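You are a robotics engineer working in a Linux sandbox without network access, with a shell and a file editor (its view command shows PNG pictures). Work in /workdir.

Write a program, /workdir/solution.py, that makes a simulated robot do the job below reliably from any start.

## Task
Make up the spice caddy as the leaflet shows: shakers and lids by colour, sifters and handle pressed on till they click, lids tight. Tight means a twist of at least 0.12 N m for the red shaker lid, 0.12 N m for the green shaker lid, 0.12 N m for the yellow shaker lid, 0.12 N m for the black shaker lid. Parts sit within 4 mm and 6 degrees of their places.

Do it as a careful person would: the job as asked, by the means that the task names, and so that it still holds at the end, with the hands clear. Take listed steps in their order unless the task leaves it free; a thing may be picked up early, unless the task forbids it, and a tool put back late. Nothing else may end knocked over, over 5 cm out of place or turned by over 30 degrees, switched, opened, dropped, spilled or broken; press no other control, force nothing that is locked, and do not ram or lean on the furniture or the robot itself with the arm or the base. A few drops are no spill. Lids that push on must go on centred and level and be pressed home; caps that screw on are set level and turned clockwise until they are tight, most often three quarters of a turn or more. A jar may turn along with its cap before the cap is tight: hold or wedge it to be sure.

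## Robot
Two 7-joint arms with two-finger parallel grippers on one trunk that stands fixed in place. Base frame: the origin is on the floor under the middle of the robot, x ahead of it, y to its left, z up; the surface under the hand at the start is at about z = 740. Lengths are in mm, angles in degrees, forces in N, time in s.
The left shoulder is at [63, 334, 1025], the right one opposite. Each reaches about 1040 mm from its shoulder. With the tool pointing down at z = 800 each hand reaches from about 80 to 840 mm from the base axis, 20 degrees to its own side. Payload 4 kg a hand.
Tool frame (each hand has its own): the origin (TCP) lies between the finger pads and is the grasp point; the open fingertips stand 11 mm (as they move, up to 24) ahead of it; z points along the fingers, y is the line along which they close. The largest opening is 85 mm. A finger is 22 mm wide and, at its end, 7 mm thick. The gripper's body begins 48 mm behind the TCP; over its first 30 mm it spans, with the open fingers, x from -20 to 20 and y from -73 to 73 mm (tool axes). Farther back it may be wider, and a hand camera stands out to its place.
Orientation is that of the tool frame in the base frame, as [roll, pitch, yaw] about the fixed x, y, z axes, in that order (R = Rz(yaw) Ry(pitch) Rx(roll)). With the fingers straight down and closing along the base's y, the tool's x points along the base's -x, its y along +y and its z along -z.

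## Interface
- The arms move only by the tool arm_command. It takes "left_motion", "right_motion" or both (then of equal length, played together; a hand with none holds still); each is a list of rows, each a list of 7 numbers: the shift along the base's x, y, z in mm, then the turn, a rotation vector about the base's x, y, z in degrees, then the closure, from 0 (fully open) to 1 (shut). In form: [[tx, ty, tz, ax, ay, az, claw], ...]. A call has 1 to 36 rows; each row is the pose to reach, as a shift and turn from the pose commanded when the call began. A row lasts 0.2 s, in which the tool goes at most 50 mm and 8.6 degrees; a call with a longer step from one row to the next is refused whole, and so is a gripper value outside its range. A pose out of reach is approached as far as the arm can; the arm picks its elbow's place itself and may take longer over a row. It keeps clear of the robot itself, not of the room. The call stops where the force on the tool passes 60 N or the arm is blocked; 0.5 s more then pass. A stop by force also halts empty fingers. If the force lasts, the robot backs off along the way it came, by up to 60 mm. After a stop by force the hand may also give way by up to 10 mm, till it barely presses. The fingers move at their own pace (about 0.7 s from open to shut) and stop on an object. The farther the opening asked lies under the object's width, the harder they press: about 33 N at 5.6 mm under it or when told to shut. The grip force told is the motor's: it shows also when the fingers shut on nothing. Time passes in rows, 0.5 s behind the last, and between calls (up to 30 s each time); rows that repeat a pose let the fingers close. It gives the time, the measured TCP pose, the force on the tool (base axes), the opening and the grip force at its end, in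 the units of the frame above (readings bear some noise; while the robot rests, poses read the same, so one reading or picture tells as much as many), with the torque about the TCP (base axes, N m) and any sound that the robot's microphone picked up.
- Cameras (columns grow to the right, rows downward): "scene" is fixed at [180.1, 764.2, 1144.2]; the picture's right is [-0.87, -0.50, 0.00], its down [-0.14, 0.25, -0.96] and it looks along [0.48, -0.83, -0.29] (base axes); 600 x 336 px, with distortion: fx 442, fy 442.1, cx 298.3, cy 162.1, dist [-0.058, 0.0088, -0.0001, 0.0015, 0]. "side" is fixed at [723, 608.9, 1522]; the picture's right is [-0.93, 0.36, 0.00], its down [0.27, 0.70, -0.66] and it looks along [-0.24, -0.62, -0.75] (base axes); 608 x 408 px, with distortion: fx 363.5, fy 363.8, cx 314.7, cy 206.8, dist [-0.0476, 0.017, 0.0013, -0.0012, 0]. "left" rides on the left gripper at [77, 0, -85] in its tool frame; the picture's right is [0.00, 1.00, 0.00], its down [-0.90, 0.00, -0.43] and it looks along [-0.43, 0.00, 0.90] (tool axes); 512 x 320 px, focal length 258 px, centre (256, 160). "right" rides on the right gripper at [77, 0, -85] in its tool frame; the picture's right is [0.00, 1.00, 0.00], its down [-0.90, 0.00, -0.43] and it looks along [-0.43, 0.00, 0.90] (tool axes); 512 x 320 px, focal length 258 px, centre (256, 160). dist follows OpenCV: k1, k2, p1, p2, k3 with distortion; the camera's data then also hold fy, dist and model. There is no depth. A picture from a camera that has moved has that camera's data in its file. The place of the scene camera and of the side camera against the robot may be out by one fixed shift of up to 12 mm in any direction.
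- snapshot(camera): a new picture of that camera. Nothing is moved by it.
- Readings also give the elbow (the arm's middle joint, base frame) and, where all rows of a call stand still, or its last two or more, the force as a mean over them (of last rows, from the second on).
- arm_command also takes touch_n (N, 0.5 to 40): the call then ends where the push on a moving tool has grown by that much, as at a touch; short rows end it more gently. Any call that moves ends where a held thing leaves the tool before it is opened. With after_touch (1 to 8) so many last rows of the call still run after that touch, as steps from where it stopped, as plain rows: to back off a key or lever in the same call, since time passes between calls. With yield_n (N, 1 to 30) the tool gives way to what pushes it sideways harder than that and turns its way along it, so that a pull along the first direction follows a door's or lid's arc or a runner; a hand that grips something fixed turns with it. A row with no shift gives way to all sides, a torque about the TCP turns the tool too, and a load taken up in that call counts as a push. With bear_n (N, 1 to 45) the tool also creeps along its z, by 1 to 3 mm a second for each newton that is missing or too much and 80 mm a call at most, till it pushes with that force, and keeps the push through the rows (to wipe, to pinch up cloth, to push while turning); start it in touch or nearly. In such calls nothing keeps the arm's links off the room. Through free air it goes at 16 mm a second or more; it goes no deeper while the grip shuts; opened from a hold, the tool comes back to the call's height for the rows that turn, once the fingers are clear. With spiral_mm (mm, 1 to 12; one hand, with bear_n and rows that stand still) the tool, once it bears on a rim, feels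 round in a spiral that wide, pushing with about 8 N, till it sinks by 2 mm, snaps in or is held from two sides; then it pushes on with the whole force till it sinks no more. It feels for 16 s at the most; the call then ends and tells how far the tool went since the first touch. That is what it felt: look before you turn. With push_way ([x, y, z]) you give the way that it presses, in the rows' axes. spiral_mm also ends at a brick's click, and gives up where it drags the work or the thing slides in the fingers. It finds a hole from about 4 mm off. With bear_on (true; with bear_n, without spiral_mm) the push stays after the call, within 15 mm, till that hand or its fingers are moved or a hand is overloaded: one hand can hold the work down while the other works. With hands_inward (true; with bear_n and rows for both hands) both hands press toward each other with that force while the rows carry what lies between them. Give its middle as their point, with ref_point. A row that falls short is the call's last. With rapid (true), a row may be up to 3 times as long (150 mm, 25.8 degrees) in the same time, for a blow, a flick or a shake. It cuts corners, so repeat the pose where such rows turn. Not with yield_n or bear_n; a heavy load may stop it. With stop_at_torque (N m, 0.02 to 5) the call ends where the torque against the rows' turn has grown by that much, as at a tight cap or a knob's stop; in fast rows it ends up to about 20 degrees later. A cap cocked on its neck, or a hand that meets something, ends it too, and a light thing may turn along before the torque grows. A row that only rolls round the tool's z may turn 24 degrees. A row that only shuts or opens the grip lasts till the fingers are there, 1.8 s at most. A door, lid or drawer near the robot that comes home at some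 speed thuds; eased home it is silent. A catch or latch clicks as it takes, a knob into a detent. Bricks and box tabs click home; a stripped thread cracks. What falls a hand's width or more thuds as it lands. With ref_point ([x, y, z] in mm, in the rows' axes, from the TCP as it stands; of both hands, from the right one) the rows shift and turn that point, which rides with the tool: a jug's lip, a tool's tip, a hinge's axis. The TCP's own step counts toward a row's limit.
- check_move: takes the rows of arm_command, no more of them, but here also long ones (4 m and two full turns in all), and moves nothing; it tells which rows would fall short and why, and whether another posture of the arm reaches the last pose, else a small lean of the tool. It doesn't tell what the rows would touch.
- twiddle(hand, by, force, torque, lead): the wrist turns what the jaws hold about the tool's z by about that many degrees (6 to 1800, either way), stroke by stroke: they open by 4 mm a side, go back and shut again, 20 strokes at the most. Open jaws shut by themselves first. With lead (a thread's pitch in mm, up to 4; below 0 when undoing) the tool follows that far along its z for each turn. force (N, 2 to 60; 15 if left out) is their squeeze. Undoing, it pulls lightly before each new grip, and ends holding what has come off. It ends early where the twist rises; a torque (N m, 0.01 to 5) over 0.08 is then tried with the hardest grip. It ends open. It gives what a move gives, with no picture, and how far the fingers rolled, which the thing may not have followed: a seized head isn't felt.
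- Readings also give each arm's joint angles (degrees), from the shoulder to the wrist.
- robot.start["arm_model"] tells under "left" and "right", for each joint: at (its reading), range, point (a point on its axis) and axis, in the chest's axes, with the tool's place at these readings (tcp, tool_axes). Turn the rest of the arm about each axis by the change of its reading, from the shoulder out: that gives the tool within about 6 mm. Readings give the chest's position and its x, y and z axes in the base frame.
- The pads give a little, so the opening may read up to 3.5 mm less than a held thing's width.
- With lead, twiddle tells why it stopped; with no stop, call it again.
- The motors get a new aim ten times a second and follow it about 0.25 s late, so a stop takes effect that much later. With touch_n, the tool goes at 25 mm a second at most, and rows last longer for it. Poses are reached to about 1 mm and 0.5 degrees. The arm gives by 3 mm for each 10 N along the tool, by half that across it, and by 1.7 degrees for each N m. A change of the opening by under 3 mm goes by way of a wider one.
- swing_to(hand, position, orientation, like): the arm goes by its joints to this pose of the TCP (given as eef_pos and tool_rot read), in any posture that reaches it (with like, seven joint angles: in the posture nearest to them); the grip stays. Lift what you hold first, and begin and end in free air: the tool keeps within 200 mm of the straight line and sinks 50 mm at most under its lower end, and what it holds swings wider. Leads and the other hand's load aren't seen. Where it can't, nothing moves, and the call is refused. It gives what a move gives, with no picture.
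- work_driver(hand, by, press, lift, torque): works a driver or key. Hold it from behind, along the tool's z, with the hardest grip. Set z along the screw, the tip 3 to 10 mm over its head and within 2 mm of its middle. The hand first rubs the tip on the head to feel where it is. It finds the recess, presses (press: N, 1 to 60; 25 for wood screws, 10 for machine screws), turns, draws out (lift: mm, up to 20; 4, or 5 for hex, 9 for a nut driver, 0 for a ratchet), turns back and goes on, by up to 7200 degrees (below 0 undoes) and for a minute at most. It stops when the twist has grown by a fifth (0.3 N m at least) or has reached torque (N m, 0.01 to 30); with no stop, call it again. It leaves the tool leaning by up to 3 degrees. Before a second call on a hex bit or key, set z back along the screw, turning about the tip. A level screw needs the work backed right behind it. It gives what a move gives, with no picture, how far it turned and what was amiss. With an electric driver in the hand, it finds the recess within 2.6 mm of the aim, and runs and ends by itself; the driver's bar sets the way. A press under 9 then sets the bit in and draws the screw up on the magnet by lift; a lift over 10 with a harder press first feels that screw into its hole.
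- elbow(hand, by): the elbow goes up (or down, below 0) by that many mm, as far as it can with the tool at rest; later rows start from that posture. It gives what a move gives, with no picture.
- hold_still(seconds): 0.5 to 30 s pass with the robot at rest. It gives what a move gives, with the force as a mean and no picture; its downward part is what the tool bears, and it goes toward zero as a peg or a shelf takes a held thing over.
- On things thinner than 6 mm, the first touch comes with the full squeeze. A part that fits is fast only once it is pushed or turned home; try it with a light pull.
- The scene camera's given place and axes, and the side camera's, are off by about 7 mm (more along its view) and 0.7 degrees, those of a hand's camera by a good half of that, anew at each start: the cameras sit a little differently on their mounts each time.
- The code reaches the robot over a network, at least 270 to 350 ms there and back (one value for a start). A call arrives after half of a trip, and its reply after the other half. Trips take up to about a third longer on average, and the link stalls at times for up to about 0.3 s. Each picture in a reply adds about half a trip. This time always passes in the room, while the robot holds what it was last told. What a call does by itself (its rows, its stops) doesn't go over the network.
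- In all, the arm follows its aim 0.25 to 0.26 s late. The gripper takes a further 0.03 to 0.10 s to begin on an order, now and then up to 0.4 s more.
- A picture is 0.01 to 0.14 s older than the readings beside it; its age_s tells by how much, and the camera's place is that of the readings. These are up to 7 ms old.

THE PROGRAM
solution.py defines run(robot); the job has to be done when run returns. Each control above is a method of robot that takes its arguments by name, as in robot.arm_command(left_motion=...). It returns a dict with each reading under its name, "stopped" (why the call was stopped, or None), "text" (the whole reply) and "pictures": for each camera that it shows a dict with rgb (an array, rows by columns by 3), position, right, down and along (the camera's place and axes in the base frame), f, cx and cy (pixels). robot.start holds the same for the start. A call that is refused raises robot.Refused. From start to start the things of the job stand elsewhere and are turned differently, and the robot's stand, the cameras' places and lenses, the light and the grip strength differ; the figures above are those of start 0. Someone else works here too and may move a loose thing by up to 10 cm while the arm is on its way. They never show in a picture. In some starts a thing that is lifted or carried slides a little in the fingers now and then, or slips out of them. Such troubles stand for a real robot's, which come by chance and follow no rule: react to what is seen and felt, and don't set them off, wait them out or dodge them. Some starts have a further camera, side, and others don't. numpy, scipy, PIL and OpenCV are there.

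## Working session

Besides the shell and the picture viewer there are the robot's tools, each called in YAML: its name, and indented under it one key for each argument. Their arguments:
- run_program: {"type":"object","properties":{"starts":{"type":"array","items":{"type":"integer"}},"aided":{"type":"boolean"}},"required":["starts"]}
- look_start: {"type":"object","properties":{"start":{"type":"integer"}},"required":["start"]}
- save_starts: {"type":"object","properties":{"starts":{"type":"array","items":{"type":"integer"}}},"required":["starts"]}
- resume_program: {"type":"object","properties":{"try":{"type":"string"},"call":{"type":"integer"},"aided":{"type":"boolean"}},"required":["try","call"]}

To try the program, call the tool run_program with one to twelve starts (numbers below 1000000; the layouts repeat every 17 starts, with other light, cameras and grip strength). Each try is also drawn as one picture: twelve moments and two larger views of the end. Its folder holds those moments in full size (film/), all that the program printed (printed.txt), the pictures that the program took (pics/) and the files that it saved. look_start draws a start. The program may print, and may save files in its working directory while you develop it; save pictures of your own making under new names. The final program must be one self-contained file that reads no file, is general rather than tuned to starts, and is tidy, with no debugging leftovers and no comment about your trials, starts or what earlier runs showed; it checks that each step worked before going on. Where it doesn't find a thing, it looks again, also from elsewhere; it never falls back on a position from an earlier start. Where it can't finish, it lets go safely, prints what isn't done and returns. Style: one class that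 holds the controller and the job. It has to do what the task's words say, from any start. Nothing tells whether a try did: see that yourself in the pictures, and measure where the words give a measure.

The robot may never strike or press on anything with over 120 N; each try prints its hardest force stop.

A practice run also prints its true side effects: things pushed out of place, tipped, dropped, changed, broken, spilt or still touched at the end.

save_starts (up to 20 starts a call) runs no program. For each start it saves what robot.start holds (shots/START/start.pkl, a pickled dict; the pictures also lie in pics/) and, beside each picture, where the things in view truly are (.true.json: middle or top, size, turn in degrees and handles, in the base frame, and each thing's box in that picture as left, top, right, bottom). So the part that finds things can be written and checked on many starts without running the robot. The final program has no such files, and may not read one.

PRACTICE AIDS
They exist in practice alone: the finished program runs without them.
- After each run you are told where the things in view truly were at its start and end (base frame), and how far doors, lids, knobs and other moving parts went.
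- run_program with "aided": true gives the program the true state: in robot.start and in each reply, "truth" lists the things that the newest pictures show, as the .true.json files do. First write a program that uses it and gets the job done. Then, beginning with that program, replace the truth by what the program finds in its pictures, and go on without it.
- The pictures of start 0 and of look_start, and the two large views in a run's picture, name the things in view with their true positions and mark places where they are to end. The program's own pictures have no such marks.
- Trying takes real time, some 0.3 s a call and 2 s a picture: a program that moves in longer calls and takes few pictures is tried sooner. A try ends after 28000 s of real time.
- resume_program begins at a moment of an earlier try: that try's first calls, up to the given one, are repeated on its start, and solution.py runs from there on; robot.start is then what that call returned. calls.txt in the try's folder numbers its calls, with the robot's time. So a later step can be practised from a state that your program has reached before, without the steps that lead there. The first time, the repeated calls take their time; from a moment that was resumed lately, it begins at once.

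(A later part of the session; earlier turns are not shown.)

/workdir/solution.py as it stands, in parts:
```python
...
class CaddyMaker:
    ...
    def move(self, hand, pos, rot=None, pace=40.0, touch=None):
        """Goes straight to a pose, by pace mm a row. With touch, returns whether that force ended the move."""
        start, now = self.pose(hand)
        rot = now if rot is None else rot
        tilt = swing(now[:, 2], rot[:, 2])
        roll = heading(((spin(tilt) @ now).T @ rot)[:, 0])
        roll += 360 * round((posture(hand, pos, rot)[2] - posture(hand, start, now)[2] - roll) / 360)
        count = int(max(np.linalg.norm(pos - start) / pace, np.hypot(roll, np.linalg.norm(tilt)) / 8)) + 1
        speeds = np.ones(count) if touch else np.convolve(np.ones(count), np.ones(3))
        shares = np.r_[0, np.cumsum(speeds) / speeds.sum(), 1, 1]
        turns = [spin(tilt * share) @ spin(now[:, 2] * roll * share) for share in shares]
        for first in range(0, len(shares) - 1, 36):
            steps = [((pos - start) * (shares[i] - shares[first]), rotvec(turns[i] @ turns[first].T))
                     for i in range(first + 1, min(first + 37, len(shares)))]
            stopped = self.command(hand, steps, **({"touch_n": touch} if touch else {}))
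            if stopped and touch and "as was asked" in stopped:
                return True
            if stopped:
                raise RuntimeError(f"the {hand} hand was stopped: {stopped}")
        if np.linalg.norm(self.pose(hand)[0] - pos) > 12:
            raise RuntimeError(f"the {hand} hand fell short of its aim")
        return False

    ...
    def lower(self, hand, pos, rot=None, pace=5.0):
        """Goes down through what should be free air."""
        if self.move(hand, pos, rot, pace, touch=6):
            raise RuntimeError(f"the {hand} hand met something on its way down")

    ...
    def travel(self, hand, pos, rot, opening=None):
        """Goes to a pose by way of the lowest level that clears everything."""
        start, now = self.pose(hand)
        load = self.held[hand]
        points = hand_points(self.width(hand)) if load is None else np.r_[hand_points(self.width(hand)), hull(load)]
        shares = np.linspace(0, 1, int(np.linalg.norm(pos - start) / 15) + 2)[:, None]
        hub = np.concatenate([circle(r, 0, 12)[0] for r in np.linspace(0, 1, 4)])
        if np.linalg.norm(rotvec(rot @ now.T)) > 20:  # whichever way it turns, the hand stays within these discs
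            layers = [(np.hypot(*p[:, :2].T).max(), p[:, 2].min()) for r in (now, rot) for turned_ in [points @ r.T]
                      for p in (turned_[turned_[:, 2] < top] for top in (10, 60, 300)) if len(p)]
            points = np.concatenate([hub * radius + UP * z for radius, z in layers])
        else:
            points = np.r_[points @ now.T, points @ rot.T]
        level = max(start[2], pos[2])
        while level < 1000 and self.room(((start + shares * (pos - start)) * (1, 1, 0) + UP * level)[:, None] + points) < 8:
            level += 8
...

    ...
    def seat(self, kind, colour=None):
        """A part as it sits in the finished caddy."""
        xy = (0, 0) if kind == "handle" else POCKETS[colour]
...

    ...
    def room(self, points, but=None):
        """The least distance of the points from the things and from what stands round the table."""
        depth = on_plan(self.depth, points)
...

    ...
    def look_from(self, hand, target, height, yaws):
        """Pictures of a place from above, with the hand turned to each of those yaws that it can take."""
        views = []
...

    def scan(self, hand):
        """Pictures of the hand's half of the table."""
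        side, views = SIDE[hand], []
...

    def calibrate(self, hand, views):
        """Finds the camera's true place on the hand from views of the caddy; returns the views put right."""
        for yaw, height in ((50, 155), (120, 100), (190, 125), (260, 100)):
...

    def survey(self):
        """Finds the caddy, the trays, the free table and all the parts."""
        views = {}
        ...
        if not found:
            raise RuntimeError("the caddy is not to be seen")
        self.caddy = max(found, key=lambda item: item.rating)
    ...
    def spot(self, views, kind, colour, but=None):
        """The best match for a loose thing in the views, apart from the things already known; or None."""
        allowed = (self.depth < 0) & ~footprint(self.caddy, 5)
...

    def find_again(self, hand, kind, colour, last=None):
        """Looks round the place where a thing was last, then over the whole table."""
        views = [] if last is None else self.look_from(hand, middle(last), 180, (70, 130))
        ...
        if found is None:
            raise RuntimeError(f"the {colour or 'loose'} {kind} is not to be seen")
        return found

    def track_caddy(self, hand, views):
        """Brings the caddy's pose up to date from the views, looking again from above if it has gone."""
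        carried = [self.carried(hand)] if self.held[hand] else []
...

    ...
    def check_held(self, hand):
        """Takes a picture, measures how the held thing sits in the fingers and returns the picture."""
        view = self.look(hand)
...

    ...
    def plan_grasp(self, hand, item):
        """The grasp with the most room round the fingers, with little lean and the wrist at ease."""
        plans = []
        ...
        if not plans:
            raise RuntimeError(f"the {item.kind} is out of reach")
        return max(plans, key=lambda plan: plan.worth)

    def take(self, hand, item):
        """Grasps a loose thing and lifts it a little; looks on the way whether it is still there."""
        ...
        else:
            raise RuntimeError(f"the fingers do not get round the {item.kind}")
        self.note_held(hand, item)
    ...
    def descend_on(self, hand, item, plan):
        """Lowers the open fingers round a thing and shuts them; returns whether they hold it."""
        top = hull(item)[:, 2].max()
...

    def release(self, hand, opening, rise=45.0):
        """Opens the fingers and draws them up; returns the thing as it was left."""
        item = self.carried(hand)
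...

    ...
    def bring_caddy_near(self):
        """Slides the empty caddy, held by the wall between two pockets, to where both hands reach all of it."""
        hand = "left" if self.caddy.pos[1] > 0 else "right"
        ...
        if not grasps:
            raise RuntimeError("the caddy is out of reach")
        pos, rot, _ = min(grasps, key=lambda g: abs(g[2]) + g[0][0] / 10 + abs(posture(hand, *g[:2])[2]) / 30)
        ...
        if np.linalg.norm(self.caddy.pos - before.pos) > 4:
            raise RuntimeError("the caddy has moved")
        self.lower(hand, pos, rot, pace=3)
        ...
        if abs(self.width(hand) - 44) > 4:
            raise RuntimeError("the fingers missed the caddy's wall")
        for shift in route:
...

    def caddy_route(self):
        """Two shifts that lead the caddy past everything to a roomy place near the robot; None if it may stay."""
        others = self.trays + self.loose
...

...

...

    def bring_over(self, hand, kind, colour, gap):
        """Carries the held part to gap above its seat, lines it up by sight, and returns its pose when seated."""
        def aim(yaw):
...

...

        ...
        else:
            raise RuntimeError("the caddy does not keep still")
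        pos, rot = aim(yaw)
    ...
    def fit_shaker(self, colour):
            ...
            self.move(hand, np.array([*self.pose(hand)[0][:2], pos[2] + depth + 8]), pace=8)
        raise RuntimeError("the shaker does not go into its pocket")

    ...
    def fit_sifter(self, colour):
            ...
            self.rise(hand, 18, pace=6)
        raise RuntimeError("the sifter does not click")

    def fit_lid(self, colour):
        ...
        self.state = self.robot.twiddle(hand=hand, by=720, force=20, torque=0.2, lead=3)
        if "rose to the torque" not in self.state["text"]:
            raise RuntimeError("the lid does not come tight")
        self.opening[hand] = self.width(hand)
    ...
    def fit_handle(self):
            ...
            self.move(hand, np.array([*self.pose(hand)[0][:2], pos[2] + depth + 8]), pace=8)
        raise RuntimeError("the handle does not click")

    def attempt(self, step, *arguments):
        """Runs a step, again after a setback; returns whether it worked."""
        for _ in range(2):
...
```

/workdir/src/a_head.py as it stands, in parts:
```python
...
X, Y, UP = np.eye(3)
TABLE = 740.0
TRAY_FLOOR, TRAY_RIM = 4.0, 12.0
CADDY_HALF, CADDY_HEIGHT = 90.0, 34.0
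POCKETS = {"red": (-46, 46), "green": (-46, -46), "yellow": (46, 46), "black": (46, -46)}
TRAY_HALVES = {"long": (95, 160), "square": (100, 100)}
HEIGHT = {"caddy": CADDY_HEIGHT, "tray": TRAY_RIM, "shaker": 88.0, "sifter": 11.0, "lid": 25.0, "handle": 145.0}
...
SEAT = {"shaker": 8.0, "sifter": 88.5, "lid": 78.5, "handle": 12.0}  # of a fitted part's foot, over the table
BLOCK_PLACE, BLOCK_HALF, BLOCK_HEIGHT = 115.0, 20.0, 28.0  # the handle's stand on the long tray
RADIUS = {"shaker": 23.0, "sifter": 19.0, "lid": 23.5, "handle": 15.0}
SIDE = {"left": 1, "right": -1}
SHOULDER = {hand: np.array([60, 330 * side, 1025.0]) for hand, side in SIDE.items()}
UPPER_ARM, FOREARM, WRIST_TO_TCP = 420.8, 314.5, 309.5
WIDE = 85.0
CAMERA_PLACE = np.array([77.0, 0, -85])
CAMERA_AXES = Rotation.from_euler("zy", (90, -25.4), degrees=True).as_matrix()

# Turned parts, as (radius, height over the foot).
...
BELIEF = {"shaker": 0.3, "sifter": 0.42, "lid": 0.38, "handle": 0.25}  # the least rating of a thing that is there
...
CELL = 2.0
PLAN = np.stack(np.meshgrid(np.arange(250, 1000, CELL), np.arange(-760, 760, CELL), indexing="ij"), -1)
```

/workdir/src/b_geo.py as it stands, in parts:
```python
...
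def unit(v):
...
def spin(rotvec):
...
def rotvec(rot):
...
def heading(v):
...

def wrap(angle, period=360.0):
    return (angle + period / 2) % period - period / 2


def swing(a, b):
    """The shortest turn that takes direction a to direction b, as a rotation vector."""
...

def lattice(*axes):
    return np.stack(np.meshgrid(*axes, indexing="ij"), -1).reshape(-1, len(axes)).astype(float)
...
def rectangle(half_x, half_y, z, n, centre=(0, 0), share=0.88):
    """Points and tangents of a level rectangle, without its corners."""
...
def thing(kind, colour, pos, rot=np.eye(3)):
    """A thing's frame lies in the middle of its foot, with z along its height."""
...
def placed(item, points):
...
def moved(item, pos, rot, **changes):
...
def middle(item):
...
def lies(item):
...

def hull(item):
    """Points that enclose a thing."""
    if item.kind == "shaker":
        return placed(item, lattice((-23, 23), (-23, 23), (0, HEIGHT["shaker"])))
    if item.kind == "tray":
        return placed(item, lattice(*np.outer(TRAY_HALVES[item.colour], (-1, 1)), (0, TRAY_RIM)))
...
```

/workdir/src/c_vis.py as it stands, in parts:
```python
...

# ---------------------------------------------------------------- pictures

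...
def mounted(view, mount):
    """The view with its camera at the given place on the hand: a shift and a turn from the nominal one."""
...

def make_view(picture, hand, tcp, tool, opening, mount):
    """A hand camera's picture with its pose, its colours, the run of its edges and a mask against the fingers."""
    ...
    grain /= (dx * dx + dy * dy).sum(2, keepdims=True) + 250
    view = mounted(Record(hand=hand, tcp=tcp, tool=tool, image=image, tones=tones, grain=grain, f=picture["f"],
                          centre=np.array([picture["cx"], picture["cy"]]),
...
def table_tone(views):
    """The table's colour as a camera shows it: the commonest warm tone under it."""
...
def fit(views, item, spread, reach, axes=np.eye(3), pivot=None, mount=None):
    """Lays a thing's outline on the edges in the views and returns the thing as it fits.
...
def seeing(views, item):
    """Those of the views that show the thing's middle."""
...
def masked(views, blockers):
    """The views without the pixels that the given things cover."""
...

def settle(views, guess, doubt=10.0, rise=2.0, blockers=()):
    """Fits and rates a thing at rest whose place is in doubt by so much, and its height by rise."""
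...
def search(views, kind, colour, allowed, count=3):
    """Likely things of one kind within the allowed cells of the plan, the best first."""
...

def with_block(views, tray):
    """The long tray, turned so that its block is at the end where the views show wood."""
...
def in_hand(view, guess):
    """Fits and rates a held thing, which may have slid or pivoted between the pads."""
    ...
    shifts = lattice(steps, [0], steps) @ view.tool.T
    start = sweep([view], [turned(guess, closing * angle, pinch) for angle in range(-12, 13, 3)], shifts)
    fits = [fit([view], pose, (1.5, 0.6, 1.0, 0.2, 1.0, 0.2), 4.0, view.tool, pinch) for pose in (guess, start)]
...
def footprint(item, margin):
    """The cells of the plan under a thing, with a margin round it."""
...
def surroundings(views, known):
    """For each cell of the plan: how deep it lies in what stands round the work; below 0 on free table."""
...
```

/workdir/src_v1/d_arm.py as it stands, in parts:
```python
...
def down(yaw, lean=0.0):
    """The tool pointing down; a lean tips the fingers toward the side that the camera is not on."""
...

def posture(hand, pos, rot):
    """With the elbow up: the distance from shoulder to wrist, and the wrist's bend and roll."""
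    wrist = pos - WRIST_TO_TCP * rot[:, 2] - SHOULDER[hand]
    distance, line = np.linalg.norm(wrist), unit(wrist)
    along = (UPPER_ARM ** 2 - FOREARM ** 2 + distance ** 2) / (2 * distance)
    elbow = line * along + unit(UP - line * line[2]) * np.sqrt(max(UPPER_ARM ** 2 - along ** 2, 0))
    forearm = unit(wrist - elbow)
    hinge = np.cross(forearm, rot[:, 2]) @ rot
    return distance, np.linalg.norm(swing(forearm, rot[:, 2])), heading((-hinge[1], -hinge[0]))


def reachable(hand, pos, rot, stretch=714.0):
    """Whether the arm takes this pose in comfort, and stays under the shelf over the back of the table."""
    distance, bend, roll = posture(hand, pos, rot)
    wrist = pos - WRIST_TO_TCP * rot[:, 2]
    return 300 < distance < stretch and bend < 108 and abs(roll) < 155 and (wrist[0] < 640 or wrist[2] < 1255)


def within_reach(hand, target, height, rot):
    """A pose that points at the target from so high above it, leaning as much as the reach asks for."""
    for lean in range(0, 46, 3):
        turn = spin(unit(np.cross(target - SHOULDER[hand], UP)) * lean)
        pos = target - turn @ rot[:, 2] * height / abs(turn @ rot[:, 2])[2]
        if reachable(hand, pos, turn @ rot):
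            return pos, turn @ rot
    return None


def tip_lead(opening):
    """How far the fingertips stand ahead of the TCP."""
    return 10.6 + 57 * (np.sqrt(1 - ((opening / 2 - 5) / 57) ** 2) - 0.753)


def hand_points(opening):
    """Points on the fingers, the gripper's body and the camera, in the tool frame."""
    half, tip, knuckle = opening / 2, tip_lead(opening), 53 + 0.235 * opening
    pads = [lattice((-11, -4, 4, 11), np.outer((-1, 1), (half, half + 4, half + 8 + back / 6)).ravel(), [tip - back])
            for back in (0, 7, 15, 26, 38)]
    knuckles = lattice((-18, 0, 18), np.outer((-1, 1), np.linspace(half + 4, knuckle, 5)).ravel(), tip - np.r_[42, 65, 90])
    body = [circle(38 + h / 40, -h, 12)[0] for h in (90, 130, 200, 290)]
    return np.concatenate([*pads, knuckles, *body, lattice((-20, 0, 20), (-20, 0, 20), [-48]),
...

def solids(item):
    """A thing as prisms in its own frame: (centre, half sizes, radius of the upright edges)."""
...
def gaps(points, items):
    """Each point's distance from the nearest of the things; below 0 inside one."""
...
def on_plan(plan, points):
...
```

```bash
cd /workdir && python3 - <<'EOF'
s=open('src/d_arm.py').read()
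a=s.index('def posture'); b=s.index('def within_reach')
s=s[:a]+'''def posture(hand, pos, rot):
    """With the elbow up: the span from shoulder to wrist, the forearm's twist, and the wrist's bend and roll."""
    wrist = pos - WRIST_TO_TCP * rot[:, 2] - SHOULDER[hand]
    span, way = np.linalg.norm(wrist), unit(wrist)
    along = (UPPER_ARM ** 2 - FOREARM ** 2 + span ** 2) / (2 * span)
    elbow = way * along + unit(UP - way * way[2]) * np.sqrt(max(UPPER_ARM ** 2 - along ** 2, 0))
    forearm = unit(wrist - elbow)
    hinge = np.cross(forearm, rot[:, 2])
    return Record(span=span, twist=angle(np.cross(UP, way), hinge), bend=angle(forearm, rot[:, 2]),
                  roll=heading(-(hinge @ rot)[1::-1]), wrist=wrist + SHOULDER[hand])


def reachable(hand, pos, rot, stretch=714.0):
    """Whether the arm takes this pose in comfort, and stays under the shelf over the back of the table."""
    arm = posture(hand, pos, rot)
    return (320 < arm.span < stretch and arm.twist < 85 and 18 < arm.bend < 108 and abs(arm.roll) < 155
            and (arm.wrist[0] < 640 or arm.wrist[2] < 1255))


def strain(hand, pos, rot):
    """A cost that grows as the wrist nears the end of its roll, or its straight position."""
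    arm = posture(hand, pos, rot)
    return (arm.roll / 110) ** 4 + max(40 - arm.bend, 0) / 10


def raised(hand, pos, rot, level):
    """The pose lifted to a level, and drawn toward the shoulder if the arm needs that."""
    pos = np.array([*pos[:2], level])
    for _ in range(20):
        if posture(hand, pos, rot).span < 722:
            break
        pos += 3 * unit((SHOULDER[hand] - pos) * (1, 1, 0))
    return pos, rot


def path(hand, start, goal, pace, eased=True):
    """The poses of a straight move, pace mm apart; the wrist rolls the way round that its joint allows."""
    (here, now), (pos, rot) = start, goal
    tilt = swing(now[:, 2], rot[:, 2])
    roll = heading(((spin(tilt) @ now).T @ rot)[:, 0])
    roll += 360 * round((posture(hand, *goal).roll - posture(hand, *start).roll - roll) / 360)
    count = int(max(np.linalg.norm(pos - here) / pace, np.hypot(roll, np.linalg.norm(tilt)) / 8)) + 1
    speeds = np.convolve(np.ones(count), np.ones(3 if eased else 1))
    return [(here + share * (pos - here), spin(tilt * share) @ spin(now[:, 2] * roll * share) @ now)
            for share in np.cumsum(speeds) / speeds.sum()]


'''+s[b:]
s=s.replace('''def solids(item):''','''def resting_tilt(slant):
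    """How a thing held at this slant to the tool can be set down: upright, on its side or upside down."""
    return 0 if slant < 53 else 90 if slant < 143 else 180


def grasp_choices(item, floor):
    """Ways to take a thing, as (TCP, tool's turn, cost); those that help to stand it upright cost less."""
    axis, lead = item.rot[:, 2], tip_lead(girth(item))
    if lies(item):
        yaws = heading(axis) + np.r_[0, 180]
        pinches = {"shaker": (40, 50), "handle": range(45, 106, 5)}.get(item.kind, [HEIGHT[item.kind] / 2])
        pinches = [(placed(item, UP * along), 7 if item.kind == "handle" else 14, abs(along - 75) / 20) for along in pinches]
    else:
        yaws = heading(item.rot[:, 0]) + np.arange(0, 360, 90 if item.kind == "shaker" else 15)
        pinches = [(middle(item) + UP * (z - HEIGHT[item.kind] / 2), depth, cost) for z, depth, cost in PINCHES[item.kind]]
    choices = []
    for yaw in yaws:
        for lean in range(-48, 49, 8):
            rot = down(yaw, lean)
            slant = angle(-rot[:, 2], axis)
            effort = resting_tilt(slant) / 4.5 + (abs(lean) + abs(slant - resting_tilt(slant))) / 8 + 4 * (slant > 3)
            for point, depth, cost in pinches:
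                pos = point - rot @ (-np.clip(lean / 5, -6, 6) * (item.kind != "shaker"), 0, lead - depth)
                lowest = pos[2] + lead * rot[2, 2] - 11 * abs(rot[2, 0])
                choices.append((pos + UP * max(floor + 2 - lowest, 0), rot, effort + cost))
    return sorted(choices, key=lambda choice: choice[2])


def solids(item):''')
open('src/d_arm.py','w').write(s)

s=open('src/b_geo.py').read()
a=s.index('def swing'); b=s.index('def lattice')
s=s[:a]+'''def angle(a, b):
    return np.degrees(np.arctan2(np.linalg.norm(np.cross(a, b)), np.dot(a, b)))


def swing(a, b):
    """The shortest turn that takes direction a to direction b, as a rotation vector."""
    return unit(np.cross(a, b)) * angle(a, b)


'''+s[b:]
s=s.replace('''def wrap(angle, period=360.0):
    return (angle + period''','''def wrap(turn, period=360.0):
    return (turn + period''')
s=s.replace('''def hull(item):''','''def girth(item):
    """A thing's width where the fingers take it."""
    return 16.0 if item.kind == "handle" and lies(item) else 2 * RADIUS[item.kind]


def hull(item):''')
open('src/b_geo.py','w').write(s)

s=open('src/a_head.py').read()
a=s.index('NUDGES'); b=s.index('\n',a)
s=s[:a]+'''# Where a standing thing is pinched: (height over its foot, distance from the fingertips, cost).
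PINCHES = {"shaker": [(61, 22, 0)], "sifter": [(7, 5, 0)], "lid": [(12, 5, 0), (16, 5, 2)], "handle": [(122, 8, 0)]}
NUDGES = np.array([(0, 0, 0), (0, 0, 0), (1.2, 0, 0), (-1.2, 0, 0)])  # of a part that misses its seat, in tool axes
TRIES = 3'''+s[b:]
open('src/a_head.py','w').write(s)

s=open('src/c_vis.py').read()
s=s.replace('''for angle in range(-12, 13, 3)]''','''for pitch in range(-12, 13, 3)]''').replace("closing * angle","closing * pitch")
s=s.replace('''    if item.kind == "shaker":
        spice = colour + " spice"
        return''','''    spice = f"{colour} spice"
    if item.kind == "shaker" and lies(item):
        def patch(level, across, along):
            return lattice([TABLE + level - item.pos[2]], across, along) * (-1, 1, 1)

        return [(spice, patch(44, (-12, 0, 12), (10, 18, 26)), 0.7), (spice, patch(44, (-40, 40), (10, 26)), -0.4),
                (colour, patch(46, (-12, -4, 4, 12), (37, 53)), 0.6), (colour, patch(46, (-12, 0, 12), (18, 75)), -0.4)]
    if item.kind == "shaker":
        return''')
open('src/c_vis.py','w').write(s)
EOF
cat > src/e_job.py <<'EOF'


# ---------------------------------------------------------------- the job

class CaddyMaker:
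    """Makes up the caddy with one hand at a time. A step that goes wrong raises RuntimeError and is tried again."""

    def __init__(self, robot):
        self.robot = robot
        self.state = robot.start
        self.hand = "left"  # the hand at work; the other one is parked
        self.aim = self.pose()  # the pose that it was last told to take
        self.opening = WIDE
        self.held = None  # the thing in it, in the tool frame
        self.mount = {hand: np.zeros(6) for hand in SIDE}
        self.tone = {hand: np.zeros(3, np.float32) for hand in SIDE}
        self.caddy = None
        self.trays = []
        self.loose = []
        self.fitted = []  # (kind, colour of the pocket)
        self.depth = np.full(PLAN.shape[:2], -1000.0)

    # ------------------------------------------------------------ moving

    def pose(self):
        rot = Rotation.from_euler("xyz", self.state[f"{self.hand}_tool_rot"], degrees=True).as_matrix()
        return np.array(self.state[f"{self.hand}_eef_pos"], float), rot

    def width(self):
        return self.state[f"{self.hand}_grip_width"]

    def command(self, poses, **options):
        """Plays the poses as rows and keeps track of the aim; returns whether a touch ended them."""
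        start, facing = self.aim
        rows = [np.r_[pos - start, rotvec(rot @ facing.T), 1 - self.opening / WIDE].tolist() for pos, rot in poses]
        self.state = self.robot.arm_command(**{f"{self.hand}_motion": rows}, **options)
        stopped = self.state["stopped"] or ""
        touched = "as was asked" in stopped
        (pos, rot), (here, now) = poses[-1], self.pose()
        if touched:
            way = unit(pos - start)
            pos = start + way * ((here - start) @ way)
        miss = np.linalg.norm(here - pos)
        trust = 1.0 if miss > 4 or (stopped and not touched) else 0.15
        self.aim = pos + trust * (here - pos), spin(trust * rotvec(now @ rot.T)) @ rot
        if stopped and not touched:
            raise RuntimeError(f"the {self.hand} hand {stopped}")
        if miss > 12:
            raise RuntimeError(f"the {self.hand} hand fell short of its aim")
        return touched

    def grip(self, opening):
        self.opening = min(opening, WIDE)
        self.command([self.aim] * 2)

    def move(self, pos, rot, pace=40.0, touch=None):
        """Goes straight to a pose, by pace mm a row. With touch, returns whether that force ended the move."""
        poses = path(self.hand, self.aim, (pos, rot), pace, eased=not touch) + [(pos, rot)] * 2
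        options = {"touch_n": touch} if touch else {}
        return any(self.command(poses[first:first + 36], **options) for first in range(0, len(poses), 36))

    def lower(self, pos, rot, pace=5.0):
        """Goes down through what should be free air."""
        if self.move(pos, rot, pace, touch=6):
            self.rise(20)
            raise RuntimeError(f"the {self.hand} hand met something on its way down")

    def rise(self, height, pace=15.0):
        self.move(*raised(self.hand, *self.aim, self.aim[0][2] + height), pace)

    def body(self, opening):
        """Points on the hand and on what it holds, in the tool frame."""
        return hand_points(opening) if self.held is None else np.r_[hand_points(self.width()), hull(self.held)]

    def travel(self, pos, rot, opening=None):
        """Goes to a pose by way of the lowest level that clears everything."""
        points = self.body(max(self.width(), opening or 0))
        for level in np.arange(max(self.aim[0][2], pos[2]), 1100, 8):
            ends = raised(self.hand, *self.aim, level), raised(self.hand, pos, rot, level)
            swept = np.array([p + points @ r.T for p, r in path(self.hand, *ends, pace=15, eased=False)])
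            if level > 1000 or (swept[..., 2].min() > TABLE + 10 and self.room(swept) > 8):
                break
        if level > self.aim[0][2] + 2:
            self.move(*ends[0])
        self.opening = opening or self.opening
        self.move(*ends[1])
        if level > pos[2] + 35:
            self.move(pos + UP * 25, rot)
        if level > pos[2] + 2:
            self.lower(pos, rot)

    def unfold(self):
        """Swings both arms into the elbow-up posture that all later moves keep."""
        for self.hand in ("right", "left"):
            side = SIDE[self.hand]
            self.state = self.robot.swing_to(hand=self.hand, position=[430, 320 * side, 980],
                                             orientation=[180, 0, -90 * side], like=[0, 20, 0, 100, 0, 60, 90])
        self.aim = self.pose()

    def park(self):
        self.travel(np.array(PARKING[self.hand]), down(90 * SIDE[self.hand]), opening=WIDE)

    def use(self, hand):
        if hand != self.hand:
            self.park()
            self.hand = hand
            self.aim = self.pose()

    # ------------------------------------------------------------ what stands where

    def seat(self, kind, colour=None):
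        """A part as it sits in the finished caddy."""
        xy = (0, 0) if kind == "handle" else POCKETS[colour]
        return thing(kind, colour, placed(self.caddy, (*xy, SEAT[kind])), self.caddy.rot)

    def parts(self):
        return [self.seat(*part) for part in self.fitted]

    def things(self):
        return ([self.caddy] + self.parts() if self.caddy else []) + self.trays + self.loose

    def room(self, points):
        """The least distance of the points from the things and from what stands round the table."""
        depth = on_plan(self.depth, points)
        over = (points[..., 2] - TABLE - 100 - 2 * np.maximum(depth, 0)) / 2
        near = [item for item in self.things() if np.linalg.norm(points - item.pos, axis=-1).min() < 230]
        return min(gaps(points, near).min(), np.maximum(-depth, over).min())

    def floor(self, pos):
        """The height of what a thing at this place rests on."""
        on_tray = any((abs((pos - tray.pos) @ tray.rot)[:2] < TRAY_HALVES[tray.colour]).all() for tray in self.trays)
        return TABLE + TRAY_FLOOR * on_tray

    def grounded(self, item):
        """The thing resting on the table or a tray; the handle may also stand in its block or lean on it."""
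        drop = 0 if item.kind == "handle" else hull(item)[:, 2].min() - self.floor(middle(item))
        return moved(item, item.pos - UP * drop, item.rot)

    def replace(self, old, new):
        self.loose = [item for item in self.loose if item is not old] + [new] * (new is not None)
        return new

    def carried(self):
        tcp, tool = self.pose()
        return moved(self.held, tcp + tool @ self.held.pos, tool @ self.held.rot)

    def note_held(self, item):
        tcp, tool = self.pose()
        self.held = moved(item, (item.pos - tcp) @ tool, tool.T @ item.rot)

    def slant(self):
        """The angle between the tool and the axis of the thing that it holds."""
        return angle(self.held.rot[:, 2], -UP)

    # ------------------------------------------------------------ looking

    def look(self):
        picture = self.robot.snapshot(camera=self.hand)["pictures"][self.hand]
        view = make_view(picture, *self.pose(), self.width(), self.mount[self.hand])
        view.tones -= self.tone[self.hand]
        return view

    def look_from(self, target, height, yaws):
        """Pictures of a place from above, with the hand turned to each of those yaws that it can take."""
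        views = []
        for yaw in yaws:
            pose = within_reach(self.hand, np.array([*target[:2], TABLE + 30]), height, down(yaw * SIDE[self.hand]))
            if pose:
                self.travel(*pose, opening=WIDE if self.held is None else None)
                views.append(self.look())
        return views

    def scan(self):
        """Pictures of the hand's half of the table."""
        side, views = SIDE[self.hand], []
        for y, lean in SCAN[self.hand]:
            self.travel(np.array([600, y, 980.0]), down(90 * side, lean), opening=WIDE)
            views.append(self.look())
        return views

    def calibrate(self, views):
        """Finds the camera's true place on the hand from views of the caddy; returns the views put right."""
        for yaw, height in ((50, 155), (120, 100), (190, 125), (260, 100)):
            views = views + self.look_from(self.caddy.pos, height, [yaw])
        found = moved(self.caddy, self.caddy.pos, self.caddy.rot, mount=self.mount[self.hand])
        for reach in (14.0, 4.0):
            found = fit(seeing(views, found), found, (10, 10, 0, 0, 0, 5), reach, mount=found.mount)
        if found.support < 0.6:
            raise RuntimeError(f"the {self.hand} camera does not agree with the caddy's outline")
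        self.caddy, self.mount[self.hand] = found, found.mount
        return [mounted(view, found.mount) for view in views]

    def survey(self):
        """Finds the caddy, the trays, the free table and all the parts."""
        scans = {}
        for hand in ("left", "right"):
            self.use(hand)
            scans[hand] = self.scan()
            tone = table_tone(scans[hand])
            self.tone[hand] += tone
            for view in scans[hand]:
                view.tones -= tone
        everywhere = np.ones(PLAN.shape[:2], bool)
        found = [item for views in scans.values() for item in search(views, "caddy", None, everywhere, 2)]
        if not found:
            raise RuntimeError("the caddy is not to be seen")
        self.caddy, self.trays, self.loose, views = max(found, key=lambda item: item.rating), [], [], []
        for hand in ("left", "right"):
            self.use(hand)
            views += self.calibrate(scans[hand])
        for shape in TRAY_HALVES:
            free = ~np.any([footprint(item, 40) for item in self.things()], 0)
            self.trays += [tray for tray in search(views, "tray", shape, free, 2)[:1] if tray.rating > 0.35]
        self.depth = surroundings(views, self.things())
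        for kind, colour in [(kind, colour) for kind in ("shaker", "lid") for colour in POCKETS] + [("sifter", None)] * 4:
            self.replace(None, self.spot(views, kind, colour))
        for i, tray in enumerate(self.trays):
            if tray.colour == "long":
                self.trays[i] = tray = with_block(views, tray)
                views += self.look_from(placed(tray, -Y * BLOCK_PLACE), 180, (70, 130))
        self.replace(None, self.spot(views, "handle", None))

    def spot(self, views, kind, colour, but=None):
        """The best match for a loose thing in the views, apart from the things already known; or None."""
        allowed = (self.depth < 0) & ~footprint(self.caddy, 5)
        for item in self.loose:
            if item is not but and (kind == "handle" or item.kind == kind == "sifter"):
                allowed &= ~footprint(item, 2)
        found = search(masked(views, self.parts()), kind, colour, allowed)
        return self.grounded(found[0]) if found and found[0].rating > BELIEF[kind] else None

    def find_again(self, kind, colour, last=None):
        """Looks round the place where a thing was last, then over the whole table."""
        views = [] if last is None else self.look_from(middle(last), 180, (70, 130))
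        found = self.spot(views, kind, colour, but=last) if views else None
        for hand in sorted(SIDE, key=lambda hand: hand != self.hand):
            if found is None:
                self.use(hand)
                views += self.scan()
                found = self.spot(views, kind, colour, but=last)
        if self.replace(last, found) is None:
            raise RuntimeError(f"the {colour or 'loose'} {kind} is not to be seen")
        return found

    def track_caddy(self, views):
        """Brings the caddy's pose up to date from the views, looking again from above if it has gone."""
        def located(views):
            return settle(views, self.caddy, 4.0, blockers=self.parts() + ([self.carried()] if self.held else []))

        found = located(views)
        if found.support < 0.55:
            views = self.look_from(self.caddy.pos, 190, (70, 130))
            self.caddy = (search(views, "caddy", None, self.depth < 0, 2) + [self.caddy])[0]
            found = located(views)
        if found.support < 0.45:
            raise RuntimeError("the caddy is not to be seen")
        self.caddy = found

    def check_held(self):
        """Takes a picture, measures how the held thing sits in the fingers and returns the picture."""
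        if self.width() < 8:
            raise RuntimeError(f"the {self.held.kind} is no longer in the hand")
        view = self.look()
        found = in_hand(view, self.carried())
        if found.support > 0.35:
            self.note_held(found)
        return view

    # ------------------------------------------------------------ taking and setting down

    def plan_grasp(self, item, hands=tuple(SIDE)):
        """The grasp with the most room round the fingers, with little lean and the wrist at ease."""
        best = Record(worth=-np.inf)
        for pos, rot, cost in grasp_choices(item, self.floor(middle(item))):
            if best.worth > 15 - cost:
                break
            for hand in hands:
                if not (reachable(hand, pos, rot, 720) and reachable(hand, pos + UP * 30, rot, 724)):
                    continue
                ease = -cost - strain(hand, pos, rot) - 3 * (hand != self.hand) - max(-SIDE[hand] * pos[1], 0) / 25
                for gap in (18, 13, 8):
                    if best.worth < ease + gap:
                        opening = girth(item) + gap
                        room = self.room(pos + hand_points(opening) @ rot.T + UP * np.r_[0, 20, 45][:, None, None])
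                        worth = ease + 2 * min(room, 7.5) + 3 * min(room - 2, 0)
                        if worth > best.worth:
                            best = Record(hand=hand, pos=pos, rot=rot, opening=opening, room=room, worth=worth)
        if best.worth == -np.inf:
            raise RuntimeError(f"the {item.kind} is out of reach")
        return best

    def above(self, plan, top):
        """The planned pose, raised till the fingertips are at that height."""
        tips = tip_lead(plan.opening) * -plan.rot[2, 2] + 11 * abs(plan.rot[2, 0])
        return raised(plan.hand, plan.pos, plan.rot, top + tips)

    def grasp(self, item):
        """Shuts the fingers on a loose thing; looks on the way whether it is still there."""
        for _ in range(4):
            plan = self.plan_grasp(item)
            self.use(plan.hand)
            top = max(hull(other)[:, 2].max() for other in self.loose if np.linalg.norm(other.pos - item.pos) < 60)
            self.travel(*self.above(plan, top + 14), opening=plan.opening)
            seen = settle([self.look()], item, 5.0)
            if seen.support > 0.45:
                item = self.replace(item, seen)
                plan, before = self.plan_grasp(item, [self.hand]), plan
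                if np.linalg.norm(rotvec(plan.rot @ before.rot.T)) > 12:
                    self.travel(*self.above(plan, top + 14))
                if self.descend_on(item, plan):
                    return
            item = self.find_again(item.kind, item.colour, item)
        raise RuntimeError(f"the fingers do not get round the {item.kind}")

    def descend_on(self, item, plan):
        """Lowers the open fingers round a thing and shuts them; returns whether they hold it."""
        self.opening = plan.opening
        start = self.above(plan, hull(item)[:, 2].max() + 5)
        self.move(*start)
        self.move(plan.pos, plan.rot, pace=3, touch=4)
        if self.aim[0][2] < plan.pos[2] + 2.5:
            seen = settle([self.look()], item, 4.0)
            if seen.support > 0.35 and np.linalg.norm(middle(seen) - middle(item)) < 4:
                self.grip(0)
                if abs(self.width() - girth(item)) < 3.5:
                    self.replace(item, None)
                    self.note_held(seen)
                    axis = unit(self.held.rot[:, 2] * (1, 0, 1))
                    foot = middle(self.held) * (1, 0, 1) - axis * HEIGHT[item.kind] / 2
                    self.held = moved(seen, foot, np.c_[np.cross(Y, axis), Y, axis])
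                    return True
                self.grip(plan.opening)
        self.rise(start[0][2] + 10 - self.aim[0][2])
        return False

    def release(self, rise=50.0):
        """Opens the fingers and draws them up; returns the thing as it was left."""
        item = self.carried()
        self.grip(self.width() + 11)
        self.held = None
        self.rise(rise, pace=12)
        return item

    def holding_pose(self, foot, yaw, tilt=0):
        """The tool's pose, at about this yaw, that puts the held thing's foot there, tilted so far from upright."""
        axis = down(yaw) @ self.held.rot[:, 2]
        rot = spin(unit(swing(axis, UP)) * (angle(axis, UP) - tilt)) @ down(yaw)
        if self.held.kind == "shaker" and not tilt:
            rot = spin(UP * -wrap(heading(rot @ self.held.rot[:, 0]) - yaw, 90)) @ rot
        return foot - rot @ self.held.pos, rot

    def resting_pose(self, place, yaw):
        """The tool's pose that rests the held thing on the table, as near to upright as it can; and that thing."""
        _, rot = self.holding_pose(place, yaw, resting_tilt(self.slant()))
        item = moved(self.held, rot @ self.held.pos, rot @ self.held.rot)
        pos = place - [*middle(item)[:2], hull(item)[:, 2].min()]
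        return pos, rot, moved(item, item.pos + pos, item.rot)

    def resting_place(self):
        """A roomy place on the table, and a yaw, at which the held thing can be set down and taken anew."""
        places = lattice(np.arange(380, 700, 40), SIDE[self.hand] * np.arange(-80, 520, 40), [TABLE])
        room = np.minimum(gaps(places + UP * 6, self.things()), -on_plan(self.depth, places))
        worths = np.minimum(room, 60 + HEIGHT[self.held.kind] / 2) / 4 - np.linalg.norm(places - self.aim[0], axis=1) / 60
        best = Record(worth=-np.inf)
        for worth, place in sorted(zip(worths, places), key=lambda pair: -pair[0])[:12]:
            for yaw in range(0, 360, 30):
                pos, rot, item = self.resting_pose(place, yaw)
                if self.floor(place) > TABLE or not all(reachable(self.hand, pos + UP * z, rot, 700) for z in (0, 100)):
                    continue
                ease = worth - strain(self.hand, pos, rot) - np.linalg.norm(rotvec(rot @ self.aim[1].T)) / 60
                retake = next((cost + strain(self.hand, p, r) for p, r, cost in grasp_choices(item, TABLE)
                               if reachable(self.hand, p + UP * 60, r, 700) and self.room(p + hand_points(60) @ r.T) > 5), 99)
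                ease += 2 * min(self.room(pos + self.body(0) @ rot.T), 10) - retake
                if ease > best.worth:
                    best = Record(place=place, yaw=yaw, worth=ease)
        if best.worth == -np.inf:
            raise RuntimeError(f"there is no room to set the {self.held.kind} down")
        return best.place, best.yaw

    def set_down(self):
        """Rests the held thing on free table and returns it."""
        place, yaw = self.resting_place()
        pos, rot, _ = self.resting_pose(place, yaw)
        self.travel(pos + UP * 16, rot)
        self.check_held()
        pos, rot, item = self.resting_pose(place, yaw)
        self.move(pos + UP * 8, rot)
        self.move(pos - UP * 8, rot, pace=1, touch=3)
        self.release()
        return self.replace(None, item)

    def fetch(self, kind, colour=None):
        """Brings a thing into a hand, fit to be put in; one that sits at a slant is set down and taken anew."""
        known = [item for item in self.loose if (item.kind, item.colour) == (kind, colour)]
        item = max(known or [self.find_again(kind, colour)], key=lambda item: self.plan_grasp(item).worth)
        for _ in range(5):
            self.grasp(item)
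            self.rise(28, pace=8)
            self.check_held()
            if self.slant() < (53 if kind == "handle" else 5):
                return
            item = self.set_down()
        raise RuntimeError(f"the {kind} does not come upright")

    def empty_hand(self):
        """After a setback: sets down what the hand still holds, or notes where it fell."""
        if self.held is not None and self.width() > 8:
            self.set_down()
        elif self.held is not None:
            fallen, self.held = self.carried(), None
            self.find_again(fallen.kind, fallen.colour, fallen)
        elif self.opening == 0:
            self.grip(self.width() + 14)

    # ------------------------------------------------------------ the steps

    def bring_caddy_near(self):
        """Slides the empty caddy, held by the wall between two pockets, to where both hands reach all of it."""
        self.use("left" if self.caddy.pos[1] > 40 else "right")
        self.track_caddy(self.look_from(self.caddy.pos, 130, [90]))
        route = self.caddy_route()
        if route is None:
            return
        grasps = [(placed(self.caddy, spin(UP * wall) @ X * 46 + UP * 40),
                   down(heading(self.caddy.rot[:, 0]) + wall + flip, lean), abs(lean))
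                  for wall in range(0, 360, 90) for flip in (0, 180) for lean in (0, -10, 10, -20, 20)]
        grasps = [(pos, rot, lean + pos[0] / 10 + strain(self.hand, pos, rot)) for pos, rot, lean in grasps
                  if all(reachable(self.hand, pos + shift + UP * z, rot) for shift in (0, *route) for z in (0, 50))]
        if not grasps:
            raise RuntimeError("the caddy is out of reach")
        pos, rot, _ = min(grasps, key=lambda grasp: grasp[2])
        self.travel(pos + UP * 45, rot, opening=66)
        before = self.caddy
        self.track_caddy([self.look()])
        if np.linalg.norm(self.caddy.pos - before.pos) > 4:
            raise RuntimeError("the caddy has moved")
        self.lower(pos, rot, pace=3)
        self.grip(0)
        if abs(self.width() - 44) > 4:
            raise RuntimeError("the fingers missed the caddy's wall")
        for shift in route:
            self.move(pos + shift, rot, pace=12)
        self.caddy = moved(self.caddy, self.caddy.pos + route[-1], self.caddy.rot)
        self.grip(66)
        self.rise(50)
        self.track_caddy(self.look_from(self.caddy.pos, 130, [90]))

    def caddy_route(self):
        """Two shifts that lead the caddy past everything to a roomy place near the robot; None if it may stay."""
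        taken = np.any([footprint(item, 0) for item in self.trays + self.loose], 0)
        free = np.minimum(ndimage.distance_transform_edt(~taken) * CELL, -self.depth)
        rim = rectangle(CADDY_HALF, CADDY_HALF, 0, 19, share=19 / 18)[0] @ self.caddy.rot.T

        def room(shifts):
            return on_plan(free, self.caddy.pos + shifts[..., None, :] + rim).min(-1)

        shifts = lattice(np.arange(-330, 101, 10), np.arange(-200, 201, 10), [0])
        goals = self.caddy.pos + shifts
        stretch = np.max([np.hypot(*(goals - shoulder)[:, :2].T) for shoulder in SHOULDER.values()], 0)
        worth = (np.minimum(room(shifts), 45) - np.maximum(stretch - 590, 0) - 0.3 * np.maximum(450 - goals[:, 0], 0)
                 - 0.03 * np.linalg.norm(shifts, axis=1) - 5 * shifts.any(1))
        needed = min(room(np.zeros(3)) - 2, 8)
        along = np.linspace(0, 1, 30)[:, None, None]
        for shift in shifts[np.argsort(-worth)]:
            if not shift.any():
                return None
            corners = np.r_[[shift / 2], lattice(np.linspace(shift[0], 0, 6), np.arange(-60, 61, 10), [0])]
            least = np.minimum(room(along * corners), room(corners + along * (shift - corners))).min(0)
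            if least.max() > needed:
                return [corners[np.minimum(least, 25).argmax()], shift]
        return None

    def bring_over(self, kind, colour, gap, nudge):
        """Carries the held part to gap above its seat, lines it up by sight, and returns its pose when seated."""
        def aim(yaw):
            seat = self.seat(kind, colour)
            return self.holding_pose(seat.pos, heading(seat.rot[:, 0]) + yaw)

        def worth(yaw):
            pos, rot = aim(yaw)
            inward = unit(self.caddy.pos - pos)[:2] @ rot[:2, 0]
            room = self.room(pos + hand_points(self.width() + 10) @ rot.T + UP * gap / 2)
            out_of_reach = not reachable(self.hand, pos + UP * gap, rot, 722)
            return min(room, 6) + 3 * inward - strain(self.hand, pos, rot) - 100 * out_of_reach

        for _ in range(4):
            yaw = max(range(0, 360, 90 if kind == "shaker" else 15), key=worth)
            pos, rot = aim(yaw)
            self.travel(pos + UP * (gap + 10), rot)
            self.track_caddy([self.check_held()])
            if np.linalg.norm(aim(yaw)[0] + UP * (gap + 10) - self.aim[0]) < 8:
                pos, rot = aim(yaw)
                pos = pos + rot @ nudge
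                self.lower(pos + UP * gap, rot, pace=3)
                return pos, rot
        raise RuntimeError("the caddy does not keep still")

    def push(self, pos, rot, force):
        """Lowers the held part onto its seat at pos, with so much force; returns how far it stays above it."""
        self.move(pos - UP * (3 + force / 3), rot, pace=1, touch=force)
        return self.pose()[0][2] - pos[2]

    def clicks(self, pos, rot, force):
        self.push(pos, rot, force)
        return "heard" in self.state["text"]

    def finish(self, kind, colour):
        """Lets go of a fitted part."""
        self.release(rise=60)
        self.fitted.append((kind, colour))

    def fit_shaker(self, colour):
        depth = CADDY_HEIGHT - SEAT["shaker"]
        self.fetch("shaker", colour)
        for nudge in NUDGES:
            pos, rot = self.bring_over("shaker", colour, depth + 4, nudge)
            if self.push(pos, rot, 6) < 4:
                return self.finish("shaker", colour)
            self.rise(pos[2] + depth + 8 - self.aim[0][2], pace=8)
        raise RuntimeError("the shaker does not go into its pocket")

    def fit_sifter(self, colour):
        self.fetch("sifter")
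        for nudge in NUDGES:
            pos, rot = self.bring_over("sifter", colour, 11, nudge)
            if self.clicks(pos, rot, 20):
                return self.finish("sifter", colour)
            self.rise(18, pace=6)
        raise RuntimeError("the sifter does not click")

    def fit_lid(self, colour):
        self.fetch("lid", colour)
        for nudge in NUDGES:
            pos, rot = self.bring_over("lid", colour, 25, nudge)
            if self.push(pos, rot, 5) < 8:
                return self.tighten(colour)
            self.rise(pos[2] + 30 - self.aim[0][2], pace=6)
        raise RuntimeError("the lid does not go over the neck")

    def tighten(self, colour):
        """Takes the lid, which rests on its neck, anew along the shaker's axis and screws it tight."""
        self.grip(58)
        self.held = None
        self.move(self.seat("lid", colour).pos + UP * 31, down(heading(self.aim[1][:, 1]) - 90))
        self.state = self.robot.twiddle(hand=self.hand, by=720, force=20, torque=0.2, lead=3)
        self.aim, self.opening, report = self.pose(), self.width(), self.state
        self.rise(55)
        if "rose to the torque" not in report["text"] or abs(report["fingers rolled"]) < 180:
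            raise RuntimeError("the lid does not come tight")
        self.fitted.append(("lid", colour))

    def fit_handle(self):
        depth = CADDY_HEIGHT - SEAT["handle"]
        self.fetch("handle")
        for nudge in NUDGES:
            pos, rot = self.bring_over("handle", None, depth + 4, nudge)
            slanted = self.slant() > 10
            if self.push(pos + UP * 14 * slanted, rot, 4) < (0 if slanted else depth - 6):
                if slanted:
                    self.release()
                    self.grasp(self.replace(None, self.seat("handle")))
                    pos, rot = self.aim[0] - UP * 3, self.aim[1]
                if self.clicks(pos, rot, 25):
                    return self.finish("handle", None)
            self.rise(pos[2] + depth + 8 - self.aim[0][2], pace=8)
        raise RuntimeError("the handle does not click")

    def inspect(self):
        """Looks at the finished caddy from two sides; the sifters are hidden under the lids."""
        views = self.look_from(self.caddy.pos, 170, (50, 140))
        self.track_caddy(views)
        for seat in self.parts():
            if seat.kind in ("lid", "handle"):
                found = settle(views, seat, 3.0, rise=3.0)
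                if found.support < 0.3 or np.linalg.norm(found.pos - seat.pos) > 5:
                    print(f"not seen in its place: the {seat.colour or 'wooden'} {seat.kind}")

    def attempt(self, step, *arguments):
        """Runs a step, again after a setback; returns whether it worked."""
        for _ in range(TRIES):
            try:
                self.empty_hand()
                step(*arguments)
                return True
            except (RuntimeError, self.robot.Refused) as setback:
                print(f"{step.__name__} {' '.join(arguments)}: {setback}")
        return False

    def run(self):
        steps = [(self.unfold,), (self.survey,), (self.bring_caddy_near,)]
        steps += [(step, colour) for step in (self.fit_shaker, self.fit_sifter, self.fit_lid) for colour in POCKETS]
        steps += [(self.fit_handle,), (self.inspect,)]
        while steps and self.attempt(*steps[0]):
            steps.pop(0)
        self.attempt(self.park)
        for step, *arguments in steps:
            print("not done:", step.__name__, *arguments)


def run(robot):
    CaddyMaker(robot).run()
EOF
python3 - <<'EOF'
s=open('/workdir/src/a_head.py').read()
s=s.replace('''WIDE = 85.0
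''','''WIDE = 85.0
PARKING = {"left": (400.0, 480.0, 980.0), "right": (400.0, -340.0, 980.0)}
SCAN = {"left": ((40, 0), (200, 0), (360, 0), (500, 0)), "right": ((-40, 0), (-190, 0), (-340, 0), (-350, 22))}  # y, lean
''')
open('/workdir/src/a_head.py','w').write(s)
s=open('/workdir/src/c_vis.py').read()
s=s.replace("def make_view(picture, hand, tcp,","def make_view(picture, tcp,").replace("Record(hand=hand, tcp=tcp","Record(tcp=tcp")
a=s.index('def settle'); b=s.index('def with_block')
print(s[a:b])
open('/workdir/src/c_vis.py','w').write(s)
EOF
```

```text
def settle(views, guess, doubt=10.0, rise=2.0, blockers=()):
    """Fits and rates a thing at rest whose place is in doubt by so much, and its height by rise."""
    views = masked(seeing(views, guess), blockers)
    if not views:
        return moved(guess, guess.pos, guess.rot, support=0.0, rating=0.0)
    steps = np.linspace(-doubt, doubt, 2 * int(min(doubt, 12) / 1.2) + 1)
    shifts, yaws, spread = lattice(steps, steps, [0]), [0], (3, 3, rise, 0, 0, 0)
    if guess.kind in ("caddy", "tray"):
        yaws, spread = np.arange(-4, 5) * doubt / 10, (3, 3, 0, 0, 0, 2)
    elif guess.kind == "shaker":
        yaws, spread = range(-45, 45, 5), (3, 3, rise, 0, 0, 4)
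    elif lies(guess):
        yaws, spread = range(-9, 10, 3), (4, 4, 4, 5, 5, 3)
        shifts = lattice(2.5 * steps, steps, [0]) @ spin(UP * heading(guess.rot[:, 2])).T
    elif guess.kind == "handle":
        spread = (3, 3, rise, 1, 1, 0)
    start = sweep(views, [turned(guess, UP * yaw, middle(guess)) for yaw in yaws], shifts)
    return rated(views, fit(views, start, spread, 4.0, pivot=middle(start)))


def search(views, kind, colour, allowed, count=3):
    """Likely things of one kind within the allowed cells of the plan, the best first."""
    yaws = {"caddy": range(0, 360, 5), "tray": range(0, 180, 3)}.get(kind, [0])
    foot = TABLE if kind in ("caddy", "tray") else TABLE + (7 if kind == "handle" else 2)
    guesses = candidates(views, thing(kind, colour, (0, 0, foot)), yaws, allowed, count)
    if kind == "handle":
        half = HEIGHT[kind] / 2
        for guess in candidates(views, thing(kind, colour, (-half, 0, TABLE + 19), spin(Y * 90)),
                                range(0, 180, 6), allowed, count):
            guesses += [guess, turned(guess, UP * 180, placed(guess, UP * (half + 10)))]
    doubt = 3.0 if kind == "tray" else 10.0
    return sorted((settle(views, guess, doubt) for guess in guesses), key=lambda found: -found.rating)
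```

```bash
cd /workdir && wc -l src/*.py && grep -n "PARKING\|SCAN\|PINCHES\|TRIES" src/a_head.py && grep -n "def make_view\|Record(tcp" src/c_vis.py && grep -n "^def " src/d_arm.py
```

```text
   67 src/a_head.py
   97 src/b_geo.py
  391 src/c_vis.py
  147 src/d_arm.py
  601 src/e_job.py
   55 src/z_dev.py
 1358 total
30:PARKING = {"left": (400.0, 480.0, 980.0), "right": (400.0, -340.0, 980.0)}
31:SCAN = {"left": ((40, 0), (200, 0), (360, 0), (500, 0)), "right": ((-40, 0), (-190, 0), (-340, 0), (-350, 22))}  # y, lean
61:PINCHES = {"shaker": [(61, 22, 0)], "sifter": [(7, 5, 0)], "lid": [(12, 5, 0), (16, 5, 2)], "handle": [(122, 8, 0)]}
63:TRIES = 3
97:def make_view(picture, tcp, tool, opening, mount):
106:    view = mounted(Record(tcp=tcp, tool=tool, image=image, tones=tones, grain=grain, f=picture["f"],
5:def down(yaw, lean=0.0):
10:def posture(hand, pos, rot):
22:def reachable(hand, pos, rot, stretch=714.0):
29:def strain(hand, pos, rot):
35:def raised(hand, pos, rot, level):
45:def path(hand, start, goal, pace, eased=True):
57:def within_reach(hand, target, height, rot):
67:def tip_lead(opening):
72:def hand_points(opening):
84:def resting_tilt(slant):
89:def grasp_choices(item, floor):
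112:def solids(item):
131:def gaps(points, items):
145:def on_plan(plan, points):
```

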